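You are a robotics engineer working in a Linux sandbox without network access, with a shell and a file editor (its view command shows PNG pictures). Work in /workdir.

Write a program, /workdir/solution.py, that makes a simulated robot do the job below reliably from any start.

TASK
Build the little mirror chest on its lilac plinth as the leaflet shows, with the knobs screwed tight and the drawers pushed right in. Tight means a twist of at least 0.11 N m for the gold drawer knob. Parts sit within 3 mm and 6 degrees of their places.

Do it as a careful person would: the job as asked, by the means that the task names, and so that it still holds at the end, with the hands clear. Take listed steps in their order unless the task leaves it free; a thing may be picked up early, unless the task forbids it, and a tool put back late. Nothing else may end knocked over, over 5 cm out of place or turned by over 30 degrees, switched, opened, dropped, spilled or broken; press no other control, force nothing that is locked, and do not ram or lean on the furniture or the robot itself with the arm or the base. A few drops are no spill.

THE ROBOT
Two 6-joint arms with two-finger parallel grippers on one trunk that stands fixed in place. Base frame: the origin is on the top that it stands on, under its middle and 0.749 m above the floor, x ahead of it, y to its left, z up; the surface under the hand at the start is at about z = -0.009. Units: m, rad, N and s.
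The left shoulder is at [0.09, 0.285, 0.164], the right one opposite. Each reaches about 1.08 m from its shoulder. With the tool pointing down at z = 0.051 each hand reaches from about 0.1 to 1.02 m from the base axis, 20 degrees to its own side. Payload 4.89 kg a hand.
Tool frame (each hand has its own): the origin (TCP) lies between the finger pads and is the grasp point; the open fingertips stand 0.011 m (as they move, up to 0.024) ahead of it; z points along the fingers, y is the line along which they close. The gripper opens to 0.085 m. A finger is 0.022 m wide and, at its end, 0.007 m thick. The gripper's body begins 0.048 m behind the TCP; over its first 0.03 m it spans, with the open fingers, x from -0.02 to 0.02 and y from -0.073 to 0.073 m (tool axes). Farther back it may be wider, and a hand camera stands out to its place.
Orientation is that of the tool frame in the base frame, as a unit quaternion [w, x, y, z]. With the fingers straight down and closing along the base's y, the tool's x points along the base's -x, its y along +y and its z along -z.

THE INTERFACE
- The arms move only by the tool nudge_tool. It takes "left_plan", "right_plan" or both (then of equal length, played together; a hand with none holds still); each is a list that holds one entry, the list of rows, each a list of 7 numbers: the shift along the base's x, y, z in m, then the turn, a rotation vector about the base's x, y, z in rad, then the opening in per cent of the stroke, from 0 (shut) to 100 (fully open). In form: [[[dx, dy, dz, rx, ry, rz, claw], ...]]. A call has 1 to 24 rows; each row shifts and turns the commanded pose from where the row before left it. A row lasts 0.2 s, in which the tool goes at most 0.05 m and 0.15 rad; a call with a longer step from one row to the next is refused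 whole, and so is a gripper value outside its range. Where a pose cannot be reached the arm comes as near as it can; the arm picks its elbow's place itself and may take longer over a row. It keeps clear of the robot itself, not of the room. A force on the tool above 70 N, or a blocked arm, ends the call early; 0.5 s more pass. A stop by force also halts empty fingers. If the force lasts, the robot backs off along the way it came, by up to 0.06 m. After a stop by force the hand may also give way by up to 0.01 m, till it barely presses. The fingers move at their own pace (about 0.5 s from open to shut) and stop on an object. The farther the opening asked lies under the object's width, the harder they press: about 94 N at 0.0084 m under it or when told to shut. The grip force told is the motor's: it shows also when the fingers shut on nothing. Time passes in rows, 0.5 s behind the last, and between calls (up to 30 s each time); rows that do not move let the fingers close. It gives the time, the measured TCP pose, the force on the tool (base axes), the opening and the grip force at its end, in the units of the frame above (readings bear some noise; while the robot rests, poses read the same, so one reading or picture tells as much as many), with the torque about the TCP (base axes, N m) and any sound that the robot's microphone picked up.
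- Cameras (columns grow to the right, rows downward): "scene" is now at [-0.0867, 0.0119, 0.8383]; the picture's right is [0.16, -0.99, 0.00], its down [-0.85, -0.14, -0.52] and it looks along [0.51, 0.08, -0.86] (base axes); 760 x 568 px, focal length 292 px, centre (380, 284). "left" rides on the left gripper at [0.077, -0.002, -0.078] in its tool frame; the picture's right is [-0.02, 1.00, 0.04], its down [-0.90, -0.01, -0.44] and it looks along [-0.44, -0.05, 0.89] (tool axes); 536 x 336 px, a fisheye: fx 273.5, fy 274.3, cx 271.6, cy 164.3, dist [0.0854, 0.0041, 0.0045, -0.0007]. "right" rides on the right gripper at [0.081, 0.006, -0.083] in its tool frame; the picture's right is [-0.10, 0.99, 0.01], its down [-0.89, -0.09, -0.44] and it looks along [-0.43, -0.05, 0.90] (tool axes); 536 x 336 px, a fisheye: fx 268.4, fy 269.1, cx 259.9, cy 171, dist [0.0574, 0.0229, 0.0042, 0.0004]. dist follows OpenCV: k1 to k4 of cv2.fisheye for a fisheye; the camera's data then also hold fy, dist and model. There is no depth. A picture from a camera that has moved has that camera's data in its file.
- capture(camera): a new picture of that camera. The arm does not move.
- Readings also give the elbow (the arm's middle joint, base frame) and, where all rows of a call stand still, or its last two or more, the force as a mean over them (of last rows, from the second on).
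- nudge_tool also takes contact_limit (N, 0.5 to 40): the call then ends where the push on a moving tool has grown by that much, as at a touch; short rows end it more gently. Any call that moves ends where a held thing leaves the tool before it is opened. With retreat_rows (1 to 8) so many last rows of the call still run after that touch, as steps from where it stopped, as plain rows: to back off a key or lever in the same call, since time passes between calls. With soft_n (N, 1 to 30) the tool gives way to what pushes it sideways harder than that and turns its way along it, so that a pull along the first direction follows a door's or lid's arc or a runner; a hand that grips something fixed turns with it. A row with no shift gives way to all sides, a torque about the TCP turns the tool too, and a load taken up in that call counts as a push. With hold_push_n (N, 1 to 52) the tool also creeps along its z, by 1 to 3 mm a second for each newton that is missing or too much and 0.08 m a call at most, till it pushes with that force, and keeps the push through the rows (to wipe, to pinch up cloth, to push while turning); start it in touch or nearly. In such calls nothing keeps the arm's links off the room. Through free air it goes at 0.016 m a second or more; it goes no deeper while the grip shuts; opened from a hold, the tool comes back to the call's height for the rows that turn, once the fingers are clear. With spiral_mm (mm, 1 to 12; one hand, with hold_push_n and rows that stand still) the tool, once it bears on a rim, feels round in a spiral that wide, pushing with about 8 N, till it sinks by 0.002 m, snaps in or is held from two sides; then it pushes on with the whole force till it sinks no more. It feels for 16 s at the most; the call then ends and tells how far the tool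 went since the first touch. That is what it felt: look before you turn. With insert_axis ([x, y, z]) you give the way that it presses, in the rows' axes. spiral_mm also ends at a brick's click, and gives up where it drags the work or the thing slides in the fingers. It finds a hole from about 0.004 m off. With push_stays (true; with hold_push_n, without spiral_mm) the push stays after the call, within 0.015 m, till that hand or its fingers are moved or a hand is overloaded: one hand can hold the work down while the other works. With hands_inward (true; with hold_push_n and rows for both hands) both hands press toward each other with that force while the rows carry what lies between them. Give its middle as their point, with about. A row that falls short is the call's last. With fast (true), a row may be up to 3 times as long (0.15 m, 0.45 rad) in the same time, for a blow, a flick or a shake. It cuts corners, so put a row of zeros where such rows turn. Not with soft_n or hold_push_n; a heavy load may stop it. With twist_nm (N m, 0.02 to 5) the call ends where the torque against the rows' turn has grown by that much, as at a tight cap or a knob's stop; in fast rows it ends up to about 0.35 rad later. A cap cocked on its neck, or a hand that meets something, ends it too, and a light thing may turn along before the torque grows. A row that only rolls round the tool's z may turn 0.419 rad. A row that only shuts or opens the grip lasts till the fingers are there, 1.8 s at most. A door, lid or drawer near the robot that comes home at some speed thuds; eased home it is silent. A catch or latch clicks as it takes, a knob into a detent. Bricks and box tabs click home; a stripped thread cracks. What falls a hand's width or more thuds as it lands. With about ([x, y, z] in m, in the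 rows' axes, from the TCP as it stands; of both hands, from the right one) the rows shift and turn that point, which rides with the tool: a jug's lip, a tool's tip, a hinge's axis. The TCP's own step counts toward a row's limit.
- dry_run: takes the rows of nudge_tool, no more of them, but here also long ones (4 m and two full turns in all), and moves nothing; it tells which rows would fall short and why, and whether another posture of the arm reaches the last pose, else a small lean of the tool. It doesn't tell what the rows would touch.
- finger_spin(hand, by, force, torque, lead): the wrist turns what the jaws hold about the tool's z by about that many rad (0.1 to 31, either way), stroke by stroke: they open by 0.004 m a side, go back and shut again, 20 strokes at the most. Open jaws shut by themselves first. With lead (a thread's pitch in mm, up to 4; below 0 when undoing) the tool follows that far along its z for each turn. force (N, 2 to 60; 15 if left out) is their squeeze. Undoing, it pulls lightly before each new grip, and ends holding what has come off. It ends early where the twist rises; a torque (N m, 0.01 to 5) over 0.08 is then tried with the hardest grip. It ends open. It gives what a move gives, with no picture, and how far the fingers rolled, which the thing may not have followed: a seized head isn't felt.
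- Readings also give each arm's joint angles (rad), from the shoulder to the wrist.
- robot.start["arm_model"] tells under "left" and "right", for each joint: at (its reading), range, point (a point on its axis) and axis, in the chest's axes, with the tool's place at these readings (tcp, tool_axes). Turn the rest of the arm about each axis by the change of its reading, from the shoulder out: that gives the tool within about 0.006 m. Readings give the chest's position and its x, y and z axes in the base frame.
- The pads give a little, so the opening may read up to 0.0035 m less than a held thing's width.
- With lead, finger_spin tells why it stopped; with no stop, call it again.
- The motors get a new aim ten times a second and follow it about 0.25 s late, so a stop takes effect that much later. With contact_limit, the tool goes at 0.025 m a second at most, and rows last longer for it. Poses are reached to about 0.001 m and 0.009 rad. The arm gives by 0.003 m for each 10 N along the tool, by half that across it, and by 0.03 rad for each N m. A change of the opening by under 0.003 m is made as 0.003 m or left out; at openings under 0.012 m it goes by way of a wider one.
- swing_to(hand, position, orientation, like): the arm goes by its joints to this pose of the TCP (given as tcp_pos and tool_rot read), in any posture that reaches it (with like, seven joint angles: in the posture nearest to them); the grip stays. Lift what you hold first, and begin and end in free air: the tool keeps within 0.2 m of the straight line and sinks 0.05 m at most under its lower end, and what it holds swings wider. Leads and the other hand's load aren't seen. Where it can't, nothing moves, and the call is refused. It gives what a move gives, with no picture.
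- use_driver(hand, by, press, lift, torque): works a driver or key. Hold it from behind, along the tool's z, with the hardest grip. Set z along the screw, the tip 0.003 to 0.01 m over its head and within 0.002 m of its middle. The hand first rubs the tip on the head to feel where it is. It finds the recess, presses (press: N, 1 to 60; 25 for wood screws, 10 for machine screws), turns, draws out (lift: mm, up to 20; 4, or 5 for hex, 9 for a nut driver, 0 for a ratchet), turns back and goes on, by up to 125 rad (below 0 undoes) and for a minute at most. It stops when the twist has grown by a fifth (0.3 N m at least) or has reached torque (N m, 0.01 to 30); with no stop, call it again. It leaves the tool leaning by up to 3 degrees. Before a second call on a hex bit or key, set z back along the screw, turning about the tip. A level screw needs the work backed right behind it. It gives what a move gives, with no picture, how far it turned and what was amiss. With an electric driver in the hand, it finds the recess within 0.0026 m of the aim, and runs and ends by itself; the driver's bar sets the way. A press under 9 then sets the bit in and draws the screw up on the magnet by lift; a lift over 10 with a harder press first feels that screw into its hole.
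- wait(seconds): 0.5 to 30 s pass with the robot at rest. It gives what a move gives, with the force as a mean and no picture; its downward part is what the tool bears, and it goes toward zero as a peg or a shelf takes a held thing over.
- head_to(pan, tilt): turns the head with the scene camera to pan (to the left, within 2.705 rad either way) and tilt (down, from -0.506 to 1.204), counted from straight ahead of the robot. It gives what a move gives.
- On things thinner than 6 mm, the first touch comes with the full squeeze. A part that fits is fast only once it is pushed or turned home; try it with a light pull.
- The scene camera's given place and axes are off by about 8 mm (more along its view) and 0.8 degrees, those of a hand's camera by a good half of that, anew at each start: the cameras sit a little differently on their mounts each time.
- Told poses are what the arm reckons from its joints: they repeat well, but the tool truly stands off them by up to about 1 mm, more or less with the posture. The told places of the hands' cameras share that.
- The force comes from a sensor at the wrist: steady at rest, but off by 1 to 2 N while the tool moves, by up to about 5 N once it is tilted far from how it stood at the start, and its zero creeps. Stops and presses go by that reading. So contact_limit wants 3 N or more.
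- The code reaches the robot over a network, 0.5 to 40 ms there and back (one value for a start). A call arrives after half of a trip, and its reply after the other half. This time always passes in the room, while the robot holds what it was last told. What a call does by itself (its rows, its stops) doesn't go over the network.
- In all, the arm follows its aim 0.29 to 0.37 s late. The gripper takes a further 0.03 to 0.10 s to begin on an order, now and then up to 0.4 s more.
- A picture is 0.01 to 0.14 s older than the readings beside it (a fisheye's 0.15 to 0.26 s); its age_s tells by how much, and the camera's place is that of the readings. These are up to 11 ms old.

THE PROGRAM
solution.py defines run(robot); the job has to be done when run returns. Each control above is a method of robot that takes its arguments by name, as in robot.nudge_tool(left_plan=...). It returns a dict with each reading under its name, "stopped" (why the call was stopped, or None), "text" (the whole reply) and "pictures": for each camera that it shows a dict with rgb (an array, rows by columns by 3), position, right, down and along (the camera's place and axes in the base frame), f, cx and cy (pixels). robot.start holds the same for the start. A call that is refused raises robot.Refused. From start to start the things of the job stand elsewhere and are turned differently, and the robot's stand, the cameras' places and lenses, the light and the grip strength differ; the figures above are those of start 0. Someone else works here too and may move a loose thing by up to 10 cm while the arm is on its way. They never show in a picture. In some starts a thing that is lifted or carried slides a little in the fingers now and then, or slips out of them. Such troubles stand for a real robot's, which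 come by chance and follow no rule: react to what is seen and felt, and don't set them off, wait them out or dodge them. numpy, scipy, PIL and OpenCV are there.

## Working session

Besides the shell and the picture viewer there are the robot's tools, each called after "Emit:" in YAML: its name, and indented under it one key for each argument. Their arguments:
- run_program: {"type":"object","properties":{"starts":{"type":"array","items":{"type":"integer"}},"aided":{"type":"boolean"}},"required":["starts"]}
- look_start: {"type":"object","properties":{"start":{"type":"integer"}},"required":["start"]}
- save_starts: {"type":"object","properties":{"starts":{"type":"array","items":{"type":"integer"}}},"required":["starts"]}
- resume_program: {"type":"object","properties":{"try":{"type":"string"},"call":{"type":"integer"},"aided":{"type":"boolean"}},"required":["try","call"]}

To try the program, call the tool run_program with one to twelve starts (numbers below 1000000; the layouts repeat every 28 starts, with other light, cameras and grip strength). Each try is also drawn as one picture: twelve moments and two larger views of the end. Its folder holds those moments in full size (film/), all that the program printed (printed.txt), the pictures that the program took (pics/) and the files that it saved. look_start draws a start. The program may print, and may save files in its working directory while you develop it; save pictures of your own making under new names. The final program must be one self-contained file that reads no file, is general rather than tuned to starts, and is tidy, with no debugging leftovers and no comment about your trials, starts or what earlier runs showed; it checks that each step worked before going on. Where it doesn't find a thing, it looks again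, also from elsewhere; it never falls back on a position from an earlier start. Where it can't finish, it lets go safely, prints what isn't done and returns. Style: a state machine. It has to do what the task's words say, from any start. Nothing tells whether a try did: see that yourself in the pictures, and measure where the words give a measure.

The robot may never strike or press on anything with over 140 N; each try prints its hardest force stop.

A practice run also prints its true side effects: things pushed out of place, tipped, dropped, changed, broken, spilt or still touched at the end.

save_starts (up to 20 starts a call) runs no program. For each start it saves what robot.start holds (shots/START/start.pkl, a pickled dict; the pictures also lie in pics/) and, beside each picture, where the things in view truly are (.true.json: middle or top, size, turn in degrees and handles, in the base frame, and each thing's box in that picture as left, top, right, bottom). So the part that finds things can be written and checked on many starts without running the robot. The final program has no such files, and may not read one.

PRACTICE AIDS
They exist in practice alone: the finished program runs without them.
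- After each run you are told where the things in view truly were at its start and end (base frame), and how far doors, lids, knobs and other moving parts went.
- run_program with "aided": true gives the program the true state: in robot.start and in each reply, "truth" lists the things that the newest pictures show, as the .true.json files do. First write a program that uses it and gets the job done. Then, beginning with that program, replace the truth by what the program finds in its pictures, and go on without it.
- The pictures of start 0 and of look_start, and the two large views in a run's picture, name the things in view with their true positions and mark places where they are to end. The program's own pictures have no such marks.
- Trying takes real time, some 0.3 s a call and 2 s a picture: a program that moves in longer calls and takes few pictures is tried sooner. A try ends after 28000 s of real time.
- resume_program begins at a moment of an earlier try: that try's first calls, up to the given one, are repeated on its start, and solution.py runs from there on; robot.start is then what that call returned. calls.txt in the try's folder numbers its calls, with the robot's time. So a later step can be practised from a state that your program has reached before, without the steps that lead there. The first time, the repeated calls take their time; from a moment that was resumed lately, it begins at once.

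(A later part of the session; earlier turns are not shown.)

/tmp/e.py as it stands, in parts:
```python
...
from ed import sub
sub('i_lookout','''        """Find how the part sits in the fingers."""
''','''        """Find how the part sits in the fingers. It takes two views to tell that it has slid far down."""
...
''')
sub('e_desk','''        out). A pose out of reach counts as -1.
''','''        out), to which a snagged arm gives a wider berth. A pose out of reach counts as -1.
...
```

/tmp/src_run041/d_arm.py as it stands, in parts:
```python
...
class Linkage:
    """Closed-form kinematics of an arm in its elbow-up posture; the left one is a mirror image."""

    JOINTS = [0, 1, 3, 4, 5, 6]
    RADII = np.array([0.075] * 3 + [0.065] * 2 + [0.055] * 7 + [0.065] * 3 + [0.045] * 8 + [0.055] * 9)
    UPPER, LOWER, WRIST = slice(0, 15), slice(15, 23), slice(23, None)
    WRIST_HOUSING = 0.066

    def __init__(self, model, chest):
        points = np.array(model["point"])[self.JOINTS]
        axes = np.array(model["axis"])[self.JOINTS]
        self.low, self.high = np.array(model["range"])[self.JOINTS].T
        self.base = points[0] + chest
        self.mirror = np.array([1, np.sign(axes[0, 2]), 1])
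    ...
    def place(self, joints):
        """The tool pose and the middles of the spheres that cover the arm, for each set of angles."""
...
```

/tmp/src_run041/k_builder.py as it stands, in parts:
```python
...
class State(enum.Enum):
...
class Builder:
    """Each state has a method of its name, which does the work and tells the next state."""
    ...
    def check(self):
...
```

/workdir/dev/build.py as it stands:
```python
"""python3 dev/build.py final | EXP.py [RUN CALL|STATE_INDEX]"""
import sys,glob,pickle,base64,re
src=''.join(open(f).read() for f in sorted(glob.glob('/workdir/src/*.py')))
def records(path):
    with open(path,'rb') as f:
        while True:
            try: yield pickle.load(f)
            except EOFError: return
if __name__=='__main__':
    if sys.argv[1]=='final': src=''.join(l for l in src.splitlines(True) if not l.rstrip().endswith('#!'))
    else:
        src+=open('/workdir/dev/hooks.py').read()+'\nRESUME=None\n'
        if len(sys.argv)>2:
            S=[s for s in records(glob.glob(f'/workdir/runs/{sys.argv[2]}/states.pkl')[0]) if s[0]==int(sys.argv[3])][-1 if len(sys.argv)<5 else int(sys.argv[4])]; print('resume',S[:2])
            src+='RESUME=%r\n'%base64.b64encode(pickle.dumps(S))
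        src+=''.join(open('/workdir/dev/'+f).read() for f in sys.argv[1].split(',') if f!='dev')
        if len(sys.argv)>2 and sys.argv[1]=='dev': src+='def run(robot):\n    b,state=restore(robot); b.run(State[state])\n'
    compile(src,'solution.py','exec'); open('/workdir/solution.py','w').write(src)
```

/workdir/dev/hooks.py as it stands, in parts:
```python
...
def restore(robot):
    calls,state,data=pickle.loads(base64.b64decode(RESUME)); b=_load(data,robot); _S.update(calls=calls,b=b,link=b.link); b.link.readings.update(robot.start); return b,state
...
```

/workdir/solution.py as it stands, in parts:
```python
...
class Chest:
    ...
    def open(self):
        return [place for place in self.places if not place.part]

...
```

```bash
cd /workdir; sed -i "s/'i_lookout'/'i_lookout.py'/; s/'e_desk'/'e_desk.py'/" /tmp/e.py; python3 /tmp/e.py; cat src/g_search.py src/h_plans.py
```

```text
# ------------------------------------------------------------------ finding things

def blueness(colours):
    """How much bluer than red colours are. The kit, but for its knobs, is bluer than the desk."""
    return np.log((colours[..., 2] + 0.004) / (colours[..., 0] + 0.004))


def is_lilac(colours):
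    red, green, blue = np.moveaxis(np.log(colours + 0.004), -1, 0)
    return (red + blue - 2 * green > 0.36) & (blue - green > 0.12)


def level_grid(low, high, height, cell):
    x, y = np.meshgrid(np.arange(low[0], high[0], cell), np.arange(low[1], high[1], cell), indexing="ij")
    return np.stack([x, y, np.full(x.shape, height)], -1)


def find_room(view, height):
    """The room's corner and the leaflet on its stand, from where the desk's wood ends."""
    cell = 4 * MM
    grid = level_grid((-0.1, -0.7), (1.0, 0.95), height, cell)
    tone = ndimage.gaussian_filter(blueness(view.colours(grid)), 1)
    wood, wall = np.median(tone[norm(grid[..., :2] - [0.25, 0]) < 0.3]), np.median(tone[grid[..., 0] > 0.8])
    slope = np.stack([*np.gradient(tone), 0 * tone], -1)
    rim = (norm(slope) > 0.04) & (ndimage.minimum_filter(tone, 7) < wood + 0.65 * (wall - wood))
    rim[rim] = view.shows(grid[rim])
    least_rise, usual_rise = (np.roll(ndimage.percentile_filter(tone, rank, (25, 1)), -15, 0) - np.roll(tone, 2, 0)
                              for rank in (0, 35))
    slope[..., 0] *= (least_rise > np.maximum(0.1, 0.6 * usual_rise)) | (slope[..., 0] < slope[..., 1])
    points, slope = grid[rim], slope[rim] / (norm(slope[rim])[:, None] + 0.05)

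    def border(angle, near, far, share):
        """The strength and the distance of the outermost strong border across that direction."""
        way = heading(angle)
        votes, steps = np.histogram(points @ way, np.arange(near, far, cell), weights=(slope @ way).clip(0) ** 4)
        votes = ndimage.gaussian_filter1d(votes, 1)
        k = np.flatnonzero((votes >= share * votes.max()) & (votes == ndimage.maximum_filter1d(votes, 15)))[-1]
        return votes[k], steps[k] + cell / 2

    angles = np.arange(-16, 16, 0.4) * DEG
    walls = np.array([[border(angle + turn, 0.45, 1.0, 0.35) for turn in (0, np.pi / 2)] for angle in angles])
    k = walls[..., 0].sum(1).argmax()
    feet = np.array([border(angle, walls[k, 0, 1] - 0.32, walls[k, 0, 1] - 0.12, 1) for angle in angles])
    j = feet[:, 0].argmax()
    if min(*walls[k, :, 0], feet[j, 0]) < 8:
        raise Trouble("the desk's edges were not seen")
    corner = Thing(CORNER, turned(angles[k] * EZ) @ pose((*walls[k, :, 1], height)))
    return corner, find_leaflet(view, turned(angles[j] * EZ) @ pose((feet[j, 1], 0, height)))


def find_leaflet(view, foot):
    """The leaflet that leans back from the y axis of the given frame."""
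    face = foot @ turned(EY * LEAFLET_LEAN)
    grid = level_grid((0.01, -0.5), (0.11, 0.5), 0, 4 * MM)[..., ::-1]
    colours = view.colours(apply(face, grid))
    tone = np.where(is_lilac(colours), np.percentile(blueness(colours), 20), blueness(colours))
    steps = ndimage.gaussian_filter1d(np.percentile(tone, 70, 0), 1.5, order=1)
    ys = grid[0, :, 1] / MM
    scores = np.outer(steps.clip(0), -steps) * (np.abs(ys - ys[:, None] - 430) < 70)
    right, left = ys[list(np.unravel_index(scores.argmax(), scores.shape))]
    return Thing(Shape([box("wall", (-13, 200), (right - 8, left + 8), (-20, 0.8 * (left - right)))], None), face)


def outline_map(views, grid, order):
    """How the colour changes across a level grid, as complex numbers of up to unit length.

    With order 1 they point to the bluer side. With order 2 any change counts, and their angle is
    doubled, so that its sign does not matter.
    """
    coarse = grid[2::5, 2::5]
    field, total = np.zeros(grid.shape[:2], complex), 0.3
    for view in views:
        rays = coarse - view.eye
        weight = view.shows(coarse.reshape(-1, 3)).reshape(rays.shape[:2]) * unit(rays)[..., 2] ** 2 / norm(rays)
        weight = cv2.resize(ndimage.minimum_filter(weight, 3), grid.shape[1::-1])
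        total = total + weight
        for part in ndimage.find_objects((weight > 0).astype(int)):
            colours = view.colours(grid[part])
            layers = blueness(colours)[..., None] if order == 1 else np.log(colours + 0.004)
            along_x, along_y = np.gradient(layers, axis=(0, 1))
            slope = ((along_x + 1j * along_y) ** order).mean(2)
            field[part] += weight[part] * slope / (np.abs(slope) + 0.08 ** order)
    return field / total


def likely_spots(views, half, height, region, order=1, is_round=False):
    """How much the outline of a level face with these half sizes stands out, and where; best first."""
    cell = np.clip(half.min() / 8, 1.8 * MM, 3.5 * MM)
    reach = cell * (round(norm(half) / cell) + 3)
    grid = level_grid(region[0] - reach, region[1] + reach, height, cell)
    field = outline_map(views, grid, order).astype(np.complex64)
    patch = level_grid([-reach] * 2, [reach + cell / 2] * 2, 0, cell)
    yaws = np.arange(0, np.pi, np.pi if is_round else min(3 * cell / norm(half), 0.3) / order)
    scores = []
    for yaw in yaws:
        own = np.abs(apply(turned(-yaw * EZ), patch)[..., :2])
        depth = (half[0] - norm(own) if is_round else (half - own).min(2)) / cell
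        along_x, along_y = np.gradient(depth)
        rim = (along_x + 1j * along_y) ** order * np.exp(-0.5 * order * depth ** 2)
        rim /= np.abs(rim).sum()
        scores.append(cv2.filter2D(field.real, -1, rim.real) + cv2.filter2D(field.imag, -1, rim.imag))
    best, yaw = np.max(scores, 0), yaws[np.argmax(scores, 0)]
    peaks = np.argwhere((best == ndimage.maximum_filter(best, round(half.min() / cell) + 5)) & (best > 0.12))
    return [(best[i, j], pose(grid[i, j]) @ turned(yaw[i, j] * EZ)) for i, j in peaks[np.argsort(-best[tuple(peaks.T)])]]


def seen_share(thing, view, others):
    points = thing.to_world(thing.shape.edge_points[::7])
    return view.shows(points, [other for other in others if other is not thing]).mean()


def best_views(thing, views, others, count=3):
    merits = [seen_share(thing, view, others) / norm(view.eye - thing.middle) for view in views]
    return [views[k] for k in np.argsort(merits)[::-1][:count] if merits[k] >= 0.4 * max(merits)]


def colour_share(thing, views, others):
    """The share of the thing's visible surface that has a colour it may have, in the view with least glare."""
    points, names, shares = thing.to_world(thing.shape.face_points), thing.shape.face_colours, [0]
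    for view in views:
        colours = view.colours(points)
        lilac, blue = is_lilac(colours), blueness(colours)
        fitting = np.select([np.isin(names, ("lilac", "pink")), names == "gold", names == "white", names == "mirror"],
                            [lilac, blue < -0.85, ~lilac & (blue > -1.1), True], ~lilac)
        shares.append(share(fitting[view.shows(points, dict.fromkeys([thing, *others]))]))
    return max(shares)


def likeness(thing, views, others):
    """How well the thing's edges agree with the views, from 0 to about 1."""
    return share(edge_support([thing], views, others)) / thing.shape.clarity


def opening_support(part, view, others):
    """How surely the view shows the lips of a post's groove or a drawer's opening; in between if it can't tell."""
    edges, shape, eye = view.edges(part, others, 2), part.shape, part.to_own(view.eye)
    ahead, aside = OPEN_SIDES[shape], np.cross(EZ, OPEN_SIDES[shape])
    corners = shape.middles[~shape.full] + shape.halves[~shape.full] * [ahead + aside, ahead - aside]
    lips = [on_edge(edges)[norm((part.to_own(edges.points) - corner)[:, :2]) < 1.2 * MM] for corner in corners]
    if min(map(len, lips)) <= 8 or eye @ ahead < abs(eye @ aside):
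        return 0.35
    return (np.min if shape is POST else np.mean)([lip.mean() for lip in lips])


def heart_support(rail, view, others):
    """At how many points of a rail's heart the view shows a pink, which is less blue than the bar's lilac."""
    points, heart = rail.to_world(rail.shape.face_points), rail.shape.face_colours == "pink"
    colours, shown = view.colours(points), view.shows(points, [rail, *others])
    if not (shown & ~heart).any():
        return 0
    pink = is_lilac(colours) & (blueness(colours) < np.median(blueness(colours[shown & ~heart])) - 0.2)
    return (pink & shown & heart).sum()


def around(point, reach):
    """The square region of the desk around a point."""
    return point[:2] + np.array([[-reach], [reach]])


def overlaps(thing, others, depth, beneath=False):
    """Whether the thing, or if asked the room beneath it, reaches that deep into one of the others."""
    points = thing.to_world(np.vstack([thing.shape.face_points[::5], thing.shape.middles[0]]))
    if beneath:
        points = np.vstack([points * [1, 1, share] for share in (1, 0.6, 0.2)])
    return any(other.gap(points, 0.1).min() < -depth or other.shape is thing.shape and norm(other.middle - thing.middle) < 6 * MM
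               for other in others if other is not thing)


def guesses(models, views, desk, region, order=1):
    """Copies of a group of things, set where the outline of the first one's main block shows, with a score for each.

    The models lie square to the axes, as they would on a desk at height zero.
    """
    first = models[0].shape.solids[0]
    corners = models[0].to_world(np.array([first.low, first.high]))
    lid, half = np.r_[corners.mean(0)[:2], corners[:, 2].max()], np.ptp(corners, axis=0)[:2] / 2
    is_round = first.round and np.isclose(*half)
    for score, spot in likely_spots(views, half, desk.height + lid[2], region, 2 if is_round else order, is_round)[:60]:
        things = [model.placed(spot @ pose(-lid) @ model.pose) for model in models]
        if not overlaps(things[0], desk.things, 3 * MM) and not overlaps(things[0], desk.fixtures, 25 * MM):
            yield score, things


def pin_down(things, views, others, slacks=(slack(8, 8, 1),)):
    """Fit a group of things every way round that has a like outline; tells how well they then agree with the views."""
    first, near = things[0], best_views(things[0], views, others)
    sides = np.sort(first.shape.halves[0][np.abs(first.pose[2, :3]) < 0.7])
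    moves = spins(first.to_world(first.shape.middles[0]), 4 if sides[-1] < 1.4 * sides[0] else 2)
    seen = locate(things, near, others, slacks, moves=moves)
    return seen / first.shape.clarity * colour_share(first, near, [*things, *others])


def sightings(models, views, desk, region, tries, freedom=slack(8, 8, 1)):
    """Some guesses where a group of things stands, fitted and scored; best first."""
    found = [(pin_down(things, views, desk.things, [freedom]), things[0])
             for _, things in itertools.islice(guesses(models, views, desk, region), tries)]
    return sorted(found, key=lambda pair: -pair[0])


class EdgeField:
    """The edges in the space above a region that could be those of a missing part.

    Each cell holds a matrix A, such that d A d tells how well an edge along d agrees with the views there.
    """

    CELL = 2.5 * MM

    def __init__(self, model, views, desk, region):
        self.model, self.desk = model, desk
        heights = desk.height + np.arange(0, 0.14, self.CELL)
        self.grid = np.stack([level_grid(*region, height, self.CELL) for height in heights], 2)
        agreement, coloured = (sum(each) / len(views) for each in zip(*map(self.evidence, views)))
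        self.cells = agreement * coloured[..., None, None] ** 2
        for thing in desk.things + desk.fixtures:
            self.blank(thing, 2 * MM if thing in desk.things else 8 * MM)

    def blank(self, thing, margin):
        self.cells *= ((thing.gap(self.grid, 0.02) - margin) / (5 * MM)).clip(0, 1)[..., None, None]

    def evidence(self, view):
        """One view's share of the matrices, and where it shows a colour that the part may have."""
        blue, light = blueness(view.image), view.image.mean(2)
        coloured = ((blue > np.percentile(blue, 25) + 0.4) & (light > 0.6 * np.median(light))
                    & (is_lilac(view.image) == (self.model.shape.colours[0] == "lilac")))
        explained, known = np.zeros_like(coloured), self.desk.things
        explained[tuple(np.rint(gather_edges(known, [view], known, 1).pixels).astype(int).T[::-1])] = True
        layers = np.dstack([cv2.GaussianBlur(np.log(view.image + 0.004), None, 0.8),
                            ~ndimage.maximum_filter(explained, 5, mode="constant", cval=True),
                            ndimage.maximum_filter(ndimage.minimum_filter(coloured, 3), 9)])
        samples = view.sample(layers, view.project(self.grid))
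        slopes = np.stack(np.gradient(samples[..., :3], axis=(0, 1, 2)), -1)
        rays = unit(self.grid - view.eye).astype(np.float32)[..., None]
        strength = (slopes ** 2).sum((-1, -2), keepdims=True)
        agreement = strength * (np.eye(3, dtype=np.float32) - rays * rays.swapaxes(-1, -2)) - 2 * slopes.swapaxes(-1, -2) @ slopes
        return agreement * samples[..., 3:].prod(-1)[..., None, None] / (strength + 0.02), samples[..., 4]

    def scores(self, poses, points, ways):
        """How well these points and directions of a thing's edges agree with the views, for each of its poses."""
        points, ways = apply(poses, points), ways @ poses[:, :3, :3].swapaxes(1, 2)
        index = np.rint((points - self.grid[0, 0, 0]) / self.CELL).astype(int)
        inside = index.clip(0, np.array(self.grid.shape[:3]) - 1)
        agreement = np.einsum("pni,pnij,pnj->pn", ways, self.cells[tuple(np.moveaxis(inside, 2, 0))], ways)
        sunk = (self.desk.height - self.CELL - points[..., 2].min(1)).clip(0)
        return (agreement * (index == inside).all(2) / (1 - 0.65 * ways[..., 2] ** 2)).mean(1) - 20 * sunk

    def guesses(self, count):
        """Copies of a part in the poses that agree best. Its edges are laid at random along strong
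        ones, and the best of these poses are improved by small steps and by quarter turns.
        The next call looks elsewhere."""
        chance, model, shape = self.desk.chance, self.model, self.model.shape
        centre = pose(shape.middles[0] * model.scale)
        points, ways = shape.edge_points * model.scale - centre[:3, 3], shape.edge_ways
        strong = np.argsort((self.cells ** 2).sum((-1, -2)), None)[-4000:]
        directions = np.linalg.eigh(self.cells.reshape(-1, 3, 3)[strong])[1][..., 2]
        seeds, own = chance.integers(len(strong), size=60000), chance.integers(len(points), size=60000)
        poses = (facing(self.grid.reshape(-1, 3)[strong[seeds]], chance.normal(size=(len(seeds), 3)), directions[seeds])
                 @ inverse(facing(points, shape.edge_faces[:, 0], ways * chance.choice((-1, 1), (len(ways), 1))))[own])
        few = chance.permutation(len(points))[:120]
        poses = poses[np.argsort(-self.scores(poses, points[few[:40]], ways[few[:40]]))]
        for kept, step in ((400, 3), (200, 2), (100, 0), (100, 2), (100, 1), (100, 0), (100, 1), (100, 0.6)):
< truncated lines 263-312 >
..., resting_guesses))):
        found.append((rating(part, views, desk), part))
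        if found[-1][0] > 0.72:
            break
    return sorted(found, key=lambda pair: -pair[0])


# ------------------------------------------------------------------ planning

Plan = namedtuple("Plan", "cost arm part grip pick hold goal place", defaults=[None] * 3)
Strokes = namedtuple("Strokes", "swing first last pressing")
HOVER, LIFT, PICK_GAP, RELEASE_GAP = 0.1, 0.02, 16 * MM, 8 * MM
KNOB_OUT, KNOB_STANDOFF = 4 * MM, 24 * MM


def cheapest(plans):
    return min((plan for plan in plans if plan.cost < np.inf), key=lambda plan: plan.cost, default=None)


def backed(tools, distances):
    """Each tool pose drawn back along its fingers by each of the distances."""
    return np.reshape(tools, (-1, 1, 4, 4)) @ pose(-np.multiply.outer(distances, EZ))


def awkwardness(desk, arm, ways, width):
    """How tight and how strained each way (a few tool poses) is; infinite if it is blocked."""
    costs = np.full(len(ways), np.inf)
    usable = ways[:, 0, 2, 2] < -0.3
    if usable.any():
        usable[usable] = desk.clearance(arm, ways[usable, 0], width) > MM
    if usable.any():
        tools = ways[usable].reshape(-1, 4, 4)
        gaps = desk.clearance(arm, tools, width).reshape(usable.sum(), -1)
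        margins = arm.linkage.solve(tools)[1].reshape(gaps.shape).min(1)
        cost = (8 * MM / gaps.clip(MM, 15 * MM)).mean(1) + 0.3 / margins.clip(0.05, 0.8)
        costs[usable] = np.where(gaps.min(1) > MM, cost, np.inf)
    return costs


def picks(desk, part, pairs=None):
    """The ways to take a part from where it is, with these pairs of an arm and a grip or with any."""
    for arm, grip in pairs or itertools.product(desk.arms, part.all_grips):
        tools = part.pose @ part.twins @ part.tool_for(grip)
        costs = awkwardness(desk, arm, backed(tools, (0, 0.012, 0.03, 0.06, HOVER)), grip.width * part.scale + PICK_GAP)
        tool = tools[costs.argmin()]
        refuges = costs.min() < np.inf and min(len(desk.refuges(arm, way)) for way in backed(tool, (0, HOVER))[0])
        if refuges:
            yield Plan(costs.min() + grip.cost + norm(part.middle - arm.linkage.base) + 3 / refuges, arm, part, grip, tool)


def put_down(desk, plan, goal, outward=EZ):
    """The plan, completed by bringing the part to the goal against that direction and letting it go."""
    part = plan.part
    tools = part.twins @ part.tool_for(plan.grip)
    coming = pose(np.multiply.outer((0.012, 0.04, 0.08), outward)) @ goal @ tools[:, None]
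    ways = np.concatenate([backed(goal @ tools, (0, 0.03, 0.07)), coming], 1)
    costs = awkwardness(desk.without(part), plan.arm, ways, plan.grip.width * part.scale + RELEASE_GAP)
    return plan._replace(cost=plan.cost + costs.min(), hold=inverse(tools[costs.argmin()]), goal=goal)


def put_in(desk, chest, plan, place):
    """The plan, completed by fitting the part into its place."""
    goal, kind = chest.goal(place), place.kind
    plan = put_down(desk, plan, goal @ pose(EZ * kind.short), goal[:3, 2])._replace(goal=goal, place=place)
    if plan.cost < np.inf and kind.name == "drawer":
        others = desk.without(plan.part, *chest.things).things
        if any(overlaps(plan.part.placed(goal @ pose(EZ * out)), others, -8 * MM, beneath=True) for out in (0.03, 0.1)):
            return plan._replace(cost=np.inf)
    if plan.cost < np.inf and kind.name == "knob":
        swing = strokes(desk.without(plan.part), chest, plan.arm, goal, plan.hold).swing
        return plan._replace(cost=plan.cost + 4 * (80 * DEG / swing - 1) if swing > 25 * DEG else np.inf)
    return plan


def swung(goal, hold, angles, out):
    """The tool's poses as it turns a knob clockwise by the angles, that far out from its goal."""
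    return goal @ pose(EZ * out) @ turned(-np.multiply.outer(angles, EZ)) @ inverse(hold)


def strokes(desk, chest, arm, goal, hold):
    """The widest swing with which the arm can turn a knob while the other hand presses on the top."""
    angles = np.arange(-70, 71, 10) * DEG
    near, far = swung(goal, hold, angles, KNOB_OUT), swung(goal, hold, angles, KNOB_STANDOFF)
    free = np.abs(near[:, 2, 1]) < np.sin(45 * DEG)
    for tools, room in ((near, 2 * MM), (far, 7 * MM)):
        free[free] = desk.clearance(arm, tools[free], 29 * MM) > room
    best = Strokes(0.0, 0.0, 0.0, None)
    for pressing in pressings(desk, desk.other(arm), chest.named("top")[0].part) if free.any() else ():
        clear = free.copy()
        for tools in (near, far):
            clear[clear] = desk.among([]).clearance(arm, tools[clear], 29 * MM, beside=hand_at(pressing, 0)) > 5 * MM
        for run in ndimage.find_objects(ndimage.label(clear)[0]):
            if np.ptp(angles[run]) > best.swing + DEG:
                best = Strokes(np.ptp(angles[run]), *angles[run][[0, -1]], pressing)
        if (clear == free).all():
            break
    return best


def pressings(desk, arm, top):
    """The poses in which the arm's shut fingers can bear on the chest's top."""
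    spots = [(x, y, z) for x in (0, -35, 35) for y, z in ((-11, 8), (19, 26))]
    tools = np.array([top.at(*spot) @ facing(EZ * fingertip(0), closing, -EZ)
                      for spot in spots for closing in (EX, -EX, EY, -EY)])
    return tools[awkwardness(desk, arm, backed(tools, (0.012, 0.06)), 0) < 3]


def drawer_pushes(desk, chest, place):
    """The ways to push a drawer home with the fingertips on its face."""
    drawer = chest.model(place)
    for arm, grip in itertools.product(desk.arms, DRAWER_PUSHES):
        tool = drawer.tool_for(grip)
        way = drawer.pose @ pose(np.multiply.outer((0.004, 0.02, 0.05), EZ)) @ tool
        cost = awkwardness(desk.without(place.part), arm, way[None], grip.width)[0]
        yield Plan(cost + grip.cost + sum(apart(arm.aim, way[0])), arm, drawer, grip, way[0], inverse(tool), drawer.pose, place)


def patch(half_length, front, back):
    """Points just above the desk that cover a rectangle (mm) around the plinth."""
    xs, ys = np.linspace(-half_length, half_length, half_length // 11), np.linspace(front, back, (back - front) // 22)
    return tips(xs, ys) + EZ * 8 * MM


class Site:
    """Where the chest is to be built: the hands need room and reach at its front."""

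    FOOT, AROUND, APRON = patch(105, -47, 47), patch(150, -90, 90), patch(115, -190, -90)
    LEAST_COST, HANDY = 5.5, 4.0

    def __init__(self, desk, chest):
        self.desk, self.chest = desk, chest
        start = chest.plinth.pose
        spots = np.vstack([level_grid((0.2, -0.1), (0.39, 0.2), start[2, 3], 0.03).reshape(-1, 3), start[:3, 3]])
        turns = turned(np.multiply.outer(np.arange(-175, 180, 14) * DEG, EZ)) @ pose(axes=start[:3, :3])
        sites = np.array([start, *(pose(spot) @ turn for spot in spots for turn in turns)])
        queue = sorted((effort + self.LEAST_COST, k, False) for k, effort in enumerate(self.efforts(sites)))
        takes = functools.lru_cache(maxsize=None)(lambda part: list(picks(desk, part)))
        while queue and queue[0][0] < np.inf:
            cost, k, worked_out = heapq.heappop(queue)
            self.pose = sites[k]
            if not worked_out:
                heapq.heappush(queue, (cost - self.LEAST_COST + self.work_cost(), k, True))
            elif (self.reached or self.drag()) and all(self.set_aside(part, takes(part)) for part in self.in_the_way()):
                note("site", rel(start, self.pose), cost, [part.kind.name for part in self.in_the_way()])  #!
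                return
        note("site: none")  #!
        self.pose = start

    @property
    def movable(self):
        """The parts that are neither in the chest nor in a rack's slot."""
        racks = [thing for thing in self.desk.things if thing.shape in RACKS]
        return [part for part in self.desk.without(*self.chest.things, *racks).things if not overlaps(part, racks, 4 * MM)]

    def astray(self):
        """The parts that have fallen over or lie on other things."""
        return [part for part in self.movable
                if not part.upright or part.to_world(part.shape.cover)[:, 2].min() > self.desk.height + 4 * MM]

    def swept(self, site):
        return apply(between(self.chest.plinth.pose, site, 10), self.FOOT * self.chest.scale).reshape(-1, 3)

    def efforts(self, sites):
        """What it takes to bring the plinth to each site and to clear the room there."""
        start, movable = self.chest.plinth.pose, self.movable
        distances, angles = apart(start, sites)
        efforts = 1.5 * (np.arange(len(sites)) > 0) + distances / 0.1 + angles / (90 * DEG)
        swept, around, apron = np.array([self.swept(site) for site in sites]), apply(sites, self.AROUND), apply(sites, self.APRON)
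        for thing in self.desk.without(*self.chest.things).things + self.desk.fixtures:
            passing, beside, ahead = (thing.gap(points, 0.015).min(1) for points in (swept, around, apron))
            if thing in movable:
                efforts += 1.2 * ((passing < 0.015) | (np.minimum(beside, ahead) < 0.005))
            else:
                efforts += np.where(passing < passing[0] - 0.006, np.inf, 400 * (0.005 - beside).clip(0))
        return efforts

    def preview(self, keep=()):
        """The desk and the chest at the site with its walls and top on; of the movable parts, those to keep."""
        chest = Chest(self.chest.plinth.placed(self.pose))
        for place in chest.places[:6]:
            place.part = chest.model(place)
        return self.desk.among(self.desk.without(*self.chest.things, *self.movable).things + chest.things + list(keep)), chest

    @staticmethod
    def puts(desk, chest, place):
        for arm, grip in itertools.product(desk.arms, place.kind.grips):
            yield put_in(desk, chest, Plan(0.0, arm, chest.model(place), grip, None), place)

    def work_cost(self):
        """How awkward the outer knobs and drawers are to fit at the site."""
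        desk, chest = self.preview()
        cost = 0.0
        for place in chest.named("knob")[::2] + chest.named("drawer")[::2]:
            if cost < np.inf:
                cost += min(plan.cost for plan in self.puts(desk, chest, place))
        return cost

    def drag(self):
        """A plan to slide the plinth to the site by its long wall, or None."""
        start, site, wall = self.chest.plinth.pose, self.pose, self.chest.model(self.chest.places[0])
        desk = self.desk.without(*self.movable, *self.chest.things)
        plans = []
        for arm, grip in itertools.product(desk.arms, wall.kind.grips[:6]):
            tool = wall.pose @ wall.tool_for(grip)
            way = np.array([start, *between(start, site, 18)]) @ inverse(start) @ tool
            cost = awkwardness(desk, arm, np.vstack([way, *backed(way[[0, -1]], [HOVER])])[None], grip.width + PICK_GAP)[0]
            plans.append(Plan(cost + grip.cost, arm, self.chest.places[0].part, grip, tool, inverse(tool) @ start, site))
        return cheapest(plans)

    @property
    def reached(self):
        distance, angle = apart(self.chest.plinth.pose, self.pose)
        return distance < 0.01 and angle < 5 * DEG

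    def in_the_path(self):
        """The parts that the plinth would run into."""
        return [part for part in self.movable if not self.reached and part.gap(self.swept(self.pose), 0.02).min() < 0.015]

    def in_the_way(self):
        """The parts in the plinth's path, and those that could not be taken from beside the chest."""
        desk, around = self.preview()[0], apply(self.pose, self.AROUND)
        return self.in_the_path() + [part for part in self.movable if part.gap(around, 0.06).min() < 0.05
                                     and not any(plan.cost < self.HANDY for plan in picks(desk, part))]

    def in_front(self):
        """The parts in front of the chest, nearest first."""
        mouth = apply(self.pose, patch(105, -130, -60))
        gaps = {part: part.gap(mouth, 0.1).min() for part in self.movable}
        return [part for part in sorted(gaps, key=gaps.get) if gaps[part] < 0.1]

    def free_spots(self, part, rest):
        """Poses in which the part could rest so on the desk, clear of the work and the other things; best first."""
        cell, low = 0.01, np.array([-0.1, -0.55])
        grid = level_grid(low, (0.8, 0.7), self.desk.height + 6 * MM, cell)
        claimed = np.vstack([self.swept(self.pose), apply(self.pose, np.vstack([self.AROUND, self.APRON]))])
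        room = np.min([spatial.KDTree(claimed).query(grid)[0],
                       *(thing.gap(grid, 0.06) for thing in self.desk.without(part).things + self.desk.fixtures)], 0)
        spots = pose(level_grid((0.08, -0.4), (0.62, 0.5), self.desk.height, 0.035).reshape(-1, 1, 3))
        turns = np.array(spins((0, 0, 0), 1 if part.shape is KNOB and rest[2, 2] else 10))
        spots = (spots @ turns @ rest).reshape(-1, 4, 4)
        cells = np.round((apply(spots, part.shape.cover)[..., :2] - low) / cell).astype(int)
        gaps = room[cells[..., 0], cells[..., 1]].min(1)
        order = np.argsort(norm(spots[:, :3, 3] - part.middle) - 8 * gaps)
        return spots[order[gaps[order] > 0.02]]

    def set_aside(self, part, takes):
        """A plan that stands the part on a free spot from which it can go on to its place, or None.

        A fallen part may first have to be laid on another face, from which it can be turned farther.
        """
        desk, chest = self.preview()
        place = next(place for place, real in zip(chest.places, self.chest.places) if real.kind is part.kind and not real.part)
        desk = desk.without(*(other.part for other in chest.places[chest.places.index(place):]))
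        onward = sorted(self.puts(desk, chest, place), key=lambda plan: plan.cost + plan.grip.cost)
        onward = [(plan.arm, plan.grip) for plan in onward[:4] if plan.cost < np.inf]
        later = self.desk if place.part else self.preview(self.movable)[0]
        takes, rests = sorted(takes, key=lambda plan: plan.cost), part.releases
        for k, rest in enumerate(rests[:1] if part.upright else rests):
            usable = [take for take in takes if part.can_rest(rest, take.grip)][:8]
            if k and usable:
                turning = [grip for grip in sorted(part.all_grips, key=lambda grip: grip.cost)
                           if part.can_rest(rest, grip) and any(part.can_rest(better, grip) for better in rests[:k])]
                onward = list(itertools.product(desk.arms, turning[:4]))
            for tried, spot in enumerate(self.free_spots(part, rest)[:200] if usable and onward else ()):
                if any(plan.cost - plan.grip.cost < self.HANDY for plan in picks(later.without(part), part.placed(spot), onward)):
                    plan = cheapest(put_down(self.desk, take, spot) for take in usable if take.cost < usable[0].cost + 2 + tried / 5)
                    if plan:
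                        return plan
        return None
```

```bash
cd /workdir; cat > dev/stop.py <<'E'
def run(robot):
    b,state=restore(robot); check=b.check; n=[0]
    def once():
        r=Builder.check(b); n[0]+=1
        return r if b.setbacks and n[0]<6 and not b.job.place.tries else None
    Builder.__getattribute__=lambda s,k:once if k=='check' else object.__getattribute__(s,k)
    b.run(State[state])
E
python3 dev/build.py stop.py 041_start53 356
```

```text
resume (356, 'DELIVER')
```

Emit:
resume_program:
  try: "041_start53"
  call: 356

```text
start 53: the program ran to its end; ended at 589 s after 14 calls; force stops 0; side effects: none; picture: runs/042_start53/film.png
truly, at the start (base frame, m): lilac chest plinth middle [0.26, 0.064, 0.0], turned -13.0 degrees; short chest wall middle [0.211, 0.399, 0.024], turned 84.0 degrees; short chest wall middle [0.205, 0.347, 0.024], turned 84.0 degrees; short chest wall middle [0.199, 0.295, 0.024], turned 84.0 degrees; short chest wall middle [0.194, 0.242, 0.024], turned 84.0 degrees; long chest wall middle [0.279, 0.313, 0.024], turned 84.0 degrees; lilac chest top middle [0.462, 0.262, 0.005], turned -161.0 degrees; floral chest drawer middle [0.232, -0.045, 0.03], turned -12.0 degrees; floral chest drawer middle [0.412, -0.083, 0.03], turned -108.0 degrees; floral chest drawer middle [0.304, -0.238, 0.03], turned -99.0 degrees; grooved mirror post middle [0.459, -0.178, 0.04], turned 70.0 degrees; grooved mirror post middle [0.393, -0.354, 0.04], turned -29.0 degrees; acrylic mirror pane middle [0.426, -0.266, 0.03], turned 70.0 degrees; lilac heart rail middle [0.402, 0.103, 0.012], turned -76.0 degrees; gold drawer knob middle [0.241, -0.121, 0.001], turned -86.0 degrees; gold drawer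 knob middle [0.233, -0.25, 0.001], turned -105.0 degrees
truly, at the end (base frame, m): lilac chest plinth middle [0.225, 0.102, 0.0], turned 7.0 degrees; short chest wall middle [0.314, 0.109, 0.028], turned -173.0 degrees; short chest wall middle [0.255, 0.102, 0.028], turned -173.0 degrees; short chest wall middle [0.197, 0.095, 0.028], turned -173.0 degrees; short chest wall middle [0.138, 0.087, 0.028], turned -173.0 degrees; lilac chest top middle [0.226, 0.103, 0.063], turned 7.0 degrees; floral chest drawer middle [0.168, 0.09, 0.028], turned 7.0 degrees; floral chest drawer middle [0.412, -0.083, 0.03], turned -108.0 degrees; floral chest drawer middle [0.304, -0.238, 0.03], turned -99.0 degrees; grooved mirror post middle [0.459, -0.178, 0.04], turned 70.0 degrees; grooved mirror post middle [0.393, -0.354, 0.04], turned -29.0 degrees; acrylic mirror pane middle [0.426, -0.266, 0.03], turned 70.0 degrees; lilac heart rail middle [0.402, 0.103, 0.012], turned -76.0 degrees; gold drawer knob middle [0.233, -0.25, 0.001], turned -105.0 degrees; gold drawer knob middle [0.292, -0.33, 0.001], turned -21.0 degrees; slotted parts rack middle [0.227, 0.318, -0.001], turned -96.0 degrees
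DELIVER: the right arm fell short of its aim
```

```bash
cd /workdir; python3 dev/build.py stop.py 041_start64 214
```

```text
resume (214, 'DELIVER')
```

Emit:
resume_program:
  try: "041_start64"
  call: 214

```text
start 64: the program ran to its end; ended at 409 s after 26 calls; force stops 0; side effects: none; picture: runs/043_start64/film.png
truly, at the start (base frame, m): lilac chest plinth middle [0.293, 0.033, 0.004], turned -89.0 degrees; short chest wall middle [0.197, 0.425, 0.028], turned 75.0 degrees; short chest wall middle [0.183, 0.374, 0.028], turned -106.0 degrees; short chest wall middle [0.17, 0.322, 0.028], turned 75.0 degrees; short chest wall middle [0.157, 0.271, 0.028], turned -104.0 degrees; long chest wall middle [0.252, 0.329, 0.028], turned 75.0 degrees; lilac chest top middle [0.442, 0.288, 0.009], turned -175.0 degrees; floral chest drawer middle [0.344, -0.132, 0.034], turned -100.0 degrees; floral chest drawer middle [0.325, -0.229, 0.034], turned 31.0 degrees; floral chest drawer middle [0.276, -0.309, 0.034], turned 103.0 degrees; grooved mirror post middle [0.396, -0.202, 0.044], turned 4.0 degrees; grooved mirror post middle [0.4, -0.392, 0.044], turned -93.0 degrees; acrylic mirror pane middle [0.398, -0.297, 0.035], turned 91.0 degrees; lilac heart rail middle [0.443, -0.048, 0.016], turned 65.0 degrees; gold drawer knob middle [0.125, 0.002, 0.005], turned -104.0 degrees; gold drawer knob middle [0.171, -0.139, 0.005], turned -66.0 degrees
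truly, at the end (base frame, m): lilac chest plinth middle [0.29, 0.11, 0.004], turned 2.0 degrees; short chest wall middle [0.197, 0.425, 0.028], turned 75.0 degrees; short chest wall middle [0.32, 0.106, 0.032], turned -178.0 degrees; short chest wall middle [0.261, 0.104, 0.032], turned 2.0 degrees; short chest wall middle [0.201, 0.102, 0.032], turned -178.0 degrees; long chest wall middle [0.289, 0.145, 0.032], turned 2.0 degrees; lilac chest top middle [0.442, 0.288, 0.009], turned -175.0 degrees; floral chest drawer middle [0.344, -0.132, 0.034], turned -100.0 degrees; floral chest drawer middle [0.325, -0.229, 0.034], turned 31.0 degrees; floral chest drawer middle [0.276, -0.309, 0.034], turned 103.0 degrees; grooved mirror post middle [0.396, -0.202, 0.044], turned 4.0 degrees; grooved mirror post middle [0.4, -0.392, 0.044], turned -93.0 degrees; acrylic mirror pane middle [0.398, -0.297, 0.035], turned 91.0 degrees; lilac heart rail middle [0.443, -0.048, 0.016], turned 65.0 degrees; gold drawer knob middle [0.125, 0.002, 0.005], turned -104.0 degrees; gold drawer knob middle [0.171, -0.139, 0.005], turned -66.0 degrees
```

```bash
cd /workdir; cut -c1-120 runs/043_start64/log.txt; python3 dev/build.py final; awk 'length>130{print FILENAME": "FNR": "length}' solution.py; grep -n "note(\|checkpoint\|no_way\|#!\|open(\|Desk.last" solution.py; python3 -m pyflakes solution.py 2>&1 | head; python3 - <<'E'
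import ast,re,collections
s=open('/workdir/solution.py').read(); t=ast.parse(s); w=collections.Counter(re.findall(r'[A-Za-z_]\w*',s))
names=set()
for n in ast.walk(t):
    if isinstance(n,(ast.FunctionDef,ast.ClassDef)): names.add(n.name)
    if isinstance(n,ast.Name) and isinstance(n.ctx,ast.Store): names.add(n.id)
    if isinstance(n,ast.Attribute) and isinstance(n.ctx,ast.Store): names.add(n.attr)
    if isinstance(n,ast.alias): names.add(n.name.split('.')[0] if not n.asname else n.asname)
print('once:',[n for n in names if w[n]<2])
for f in ast.walk(t):
    if isinstance(f,ast.FunctionDef):
        st={n.id for n in ast.walk(f) if isinstance(n,ast.Name) and isinstance(n.ctx,ast.Store)}|{a.arg for a in f.args.args}; ld={n.id for n in ast.walk(f) if isinstance(n,ast.Name) and isinstance(n.ctx,ast.Load)}
        if st-ld-{'_','self'}: print(f.name,st-ld-{'_','self'})
print(sum(len(l)>120 for l in s.splitlines()),len(s.splitlines()))
E
```

```text
  373 #214 == DELIVER
  378 #217   chest 0.73 [0.2, 0.1, -0.1, -0.0, 0.1, 0.1]
  387 #221   chest 0.86 [-0.1, -0.0, 0.0, -0.0, -0.0, -0.1]
  387 #221   load 0.8 2 [4.9, 0.2, 19.0, 0.3, -0.6, 0.1]
  393 #227   chest 0.72 [0.1, 0.1, -0.0, -0.0, 0.1, 0.0]
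  395 #229   chest 0.93 [-0.2, -0.2, 0.0, -0.0, -0.0, -0.1]
  395 #229   load 0.86 2 [0.0, 0.3, 0.4, 0.1, -0.2, 0.0]
  398 #232   lined up 3 [0.0, 0.0] [[0.1, -0.1, 0.1], [0.2, -0.1, 0.5]]
  401 #234    said: stopped in row 6 (right hand): TOUCH
  401 #234   pushed [0.2, 0.1, 5.4, 0.4, -0.1, -0.0] [0.5, -1.5, -0.7]
  404 #236   pushed [0.2, 0.3, -0.2, 0.6, -0.1, -0.0] [-0.7, -2.3, 5.8]
  408 #238 == CHECK
  409 #240   chest 0.79 [0.4, -0.2, 0.1, -0.0, -0.0, -0.0]
  409 #240   seated? short wall 1 0.85 0.5 0.1 [0.4, 0.1, 0.1, 0.0, 0.1, -0.1]
solution.py: 425: 140
solution.py: 1840: 133
solution.py: 1852: 132
solution.py: 2053: 136
539:    def open(self):
python3.13: No module named pyflakes
once: ['survey', 'recover', 'fetch', 'check', '__doc__', 'give_up', 'LOWER', 'choose', 'inspect']
30 2866
```

```bash
cd /workdir; sed -i 's/UPPER, LOWER, WRIST = slice(0, 15), slice(15, 23), slice(23, None)/UPPER, WRIST = slice(0, 15), slice(23, None)/' src/d_arm.py; python3 dev/build.py final; cp solution.py /tmp/before.py; awk 'length>120 && !/#!$/{print substr(FILENAME,5,1)":"FNR":"$0}' src/*.py
```

```text
c:75:KNOB_TURNING = (grips((0, 0, 11.3), EX, 21, 8.6, [45], cost=3) + grips((0, 10, 13), EX, 21, 18, TILTS[:3], pointing=-EY, cost=4)
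c:101:            if (np.abs(turn[:3, :3] @ half) < 1.35 * half).all() and all(apart(turn, other @ self.twins)[1].min() > 0.1 for other in turns):
e:7:POLE = Shape([box("grey", (-110, 45), 70, (0, 130)), disc("grey", 120, (-20, 45)), box("grey", (-110, -20), 70, (0, 900))], None)
e:63:        gaps = [points[..., 2] - self.height, (spheres[..., 2] - radii - self.ELBOW_ROOM - self.height)[:, Linkage.WRIST]]
f:293:        tool = facing((0, 0, 0), heading(roll + np.pi / 2), -np.cos(tilt * DEG) * EZ - np.sin(tilt * DEG) * heading(lean))
g:106:    return [(best[i, j], pose(grid[i, j]) @ turned(yaw[i, j] * EZ)) for i, j in peaks[np.argsort(-best[tuple(peaks.T)])]]
g:167:    return any(other.gap(points, 0.1).min() < -depth or other.shape is thing.shape and norm(other.middle - thing.middle) < 6 * MM
g:236:        agreement = strength * (np.eye(3, dtype=np.float32) - rays * rays.swapaxes(-1, -2)) - 2 * slopes.swapaxes(-1, -2) @ slopes
g:298:        hearts = [sum(heart_support(part.placed(move @ part.pose), view, desk.things) for view in views) for move in moves]
h:43:            yield Plan(costs.min() + grip.cost + norm(part.middle - arm.linkage.base) + 3 / refuges, arm, part, grip, tool)
h:110:        yield Plan(cost + grip.cost + sum(apart(arm.aim, way[0])), arm, drawer, grip, way[0], inverse(tool), drawer.pose, place)
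h:148:        return [part for part in self.desk.without(*self.chest.things, *racks).things if not overlaps(part, racks, 4 * MM)]
h:163:        swept, around, apron = np.array([self.swept(site) for site in sites]), apply(sites, self.AROUND), apply(sites, self.APRON)
h:177:        return self.desk.among(self.desk.without(*self.chest.things, *self.movable).things + chest.things + list(keep)), chest
h:201:            cost = awkwardness(desk, arm, np.vstack([way, *backed(way[[0, -1]], [HOVER])])[None], grip.width + PICK_GAP)[0]
h:202:            plans.append(Plan(cost + grip.cost, arm, self.chest.places[0].part, grip, tool, inverse(tool) @ start, site))
h:212:        return [part for part in self.movable if not self.reached and part.gap(self.swept(self.pose), 0.02).min() < 0.015]
h:247:        place = next(place for place, real in zip(chest.places, self.chest.places) if real.kind is part.kind and not real.part)
h:260:                if any(plan.cost - plan.grip.cost < self.HANDY for plan in picks(later.without(part), part.placed(spot), onward)):
h:261:                    plan = cheapest(put_down(self.desk, take, spot) for take in usable if take.cost < usable[0].cost + 2 + tried / 5)
i:9:    STATIONS = np.array([(0.25, -0.37, 0), (0.44, -0.41, 0), (0.6, -0.32, 0), (0.42, -0.16, 0), (0.29, -0.02, 0), (0.13, -0.13, 0)])
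i:91:        views = (self.look_at(np.r_[point[:2], self.desk.height], distance * unit(EZ + 0.6 * side)) for side in (0, *sides))
i:196:            near = [view for view in views if norm(view.eye - thing.middle) < 0.42 and seen_share(thing, view, others) > 0.6]
i:210:                found = sightings([rack, *(part for part in parts if self.missing(part.kind))], views, desk, self.REGION, 3)
i:215:            expected = [part for part in expected if self.missing(part.kind) and not overlaps(part, self.loose, -2 * MM)]
i:217:                score = pin_down([part], views, desk.things + expected, [slack(2, 16 if part.shape is POST else 1), slack(6, 3, 2, 14)])
i:231:        """Add a sighted part to the known things: at once if it is plain in the first search, else after a closer look."""
j:56:        """Raise the part a little. A post that stands askew may bind in its rack, so it is first turned toward square."""
j:202:            turns = (np.round(exact / Arm.RESOLUTION[3:]) + list(itertools.product((-1, 0, 1), repeat=3))) * Arm.RESOLUTION[3:]
k:93:                 for place in self.chest.places if place.part and place.fault == NOT_TIGHT and place.tries < self.MOST_TRIES)
```

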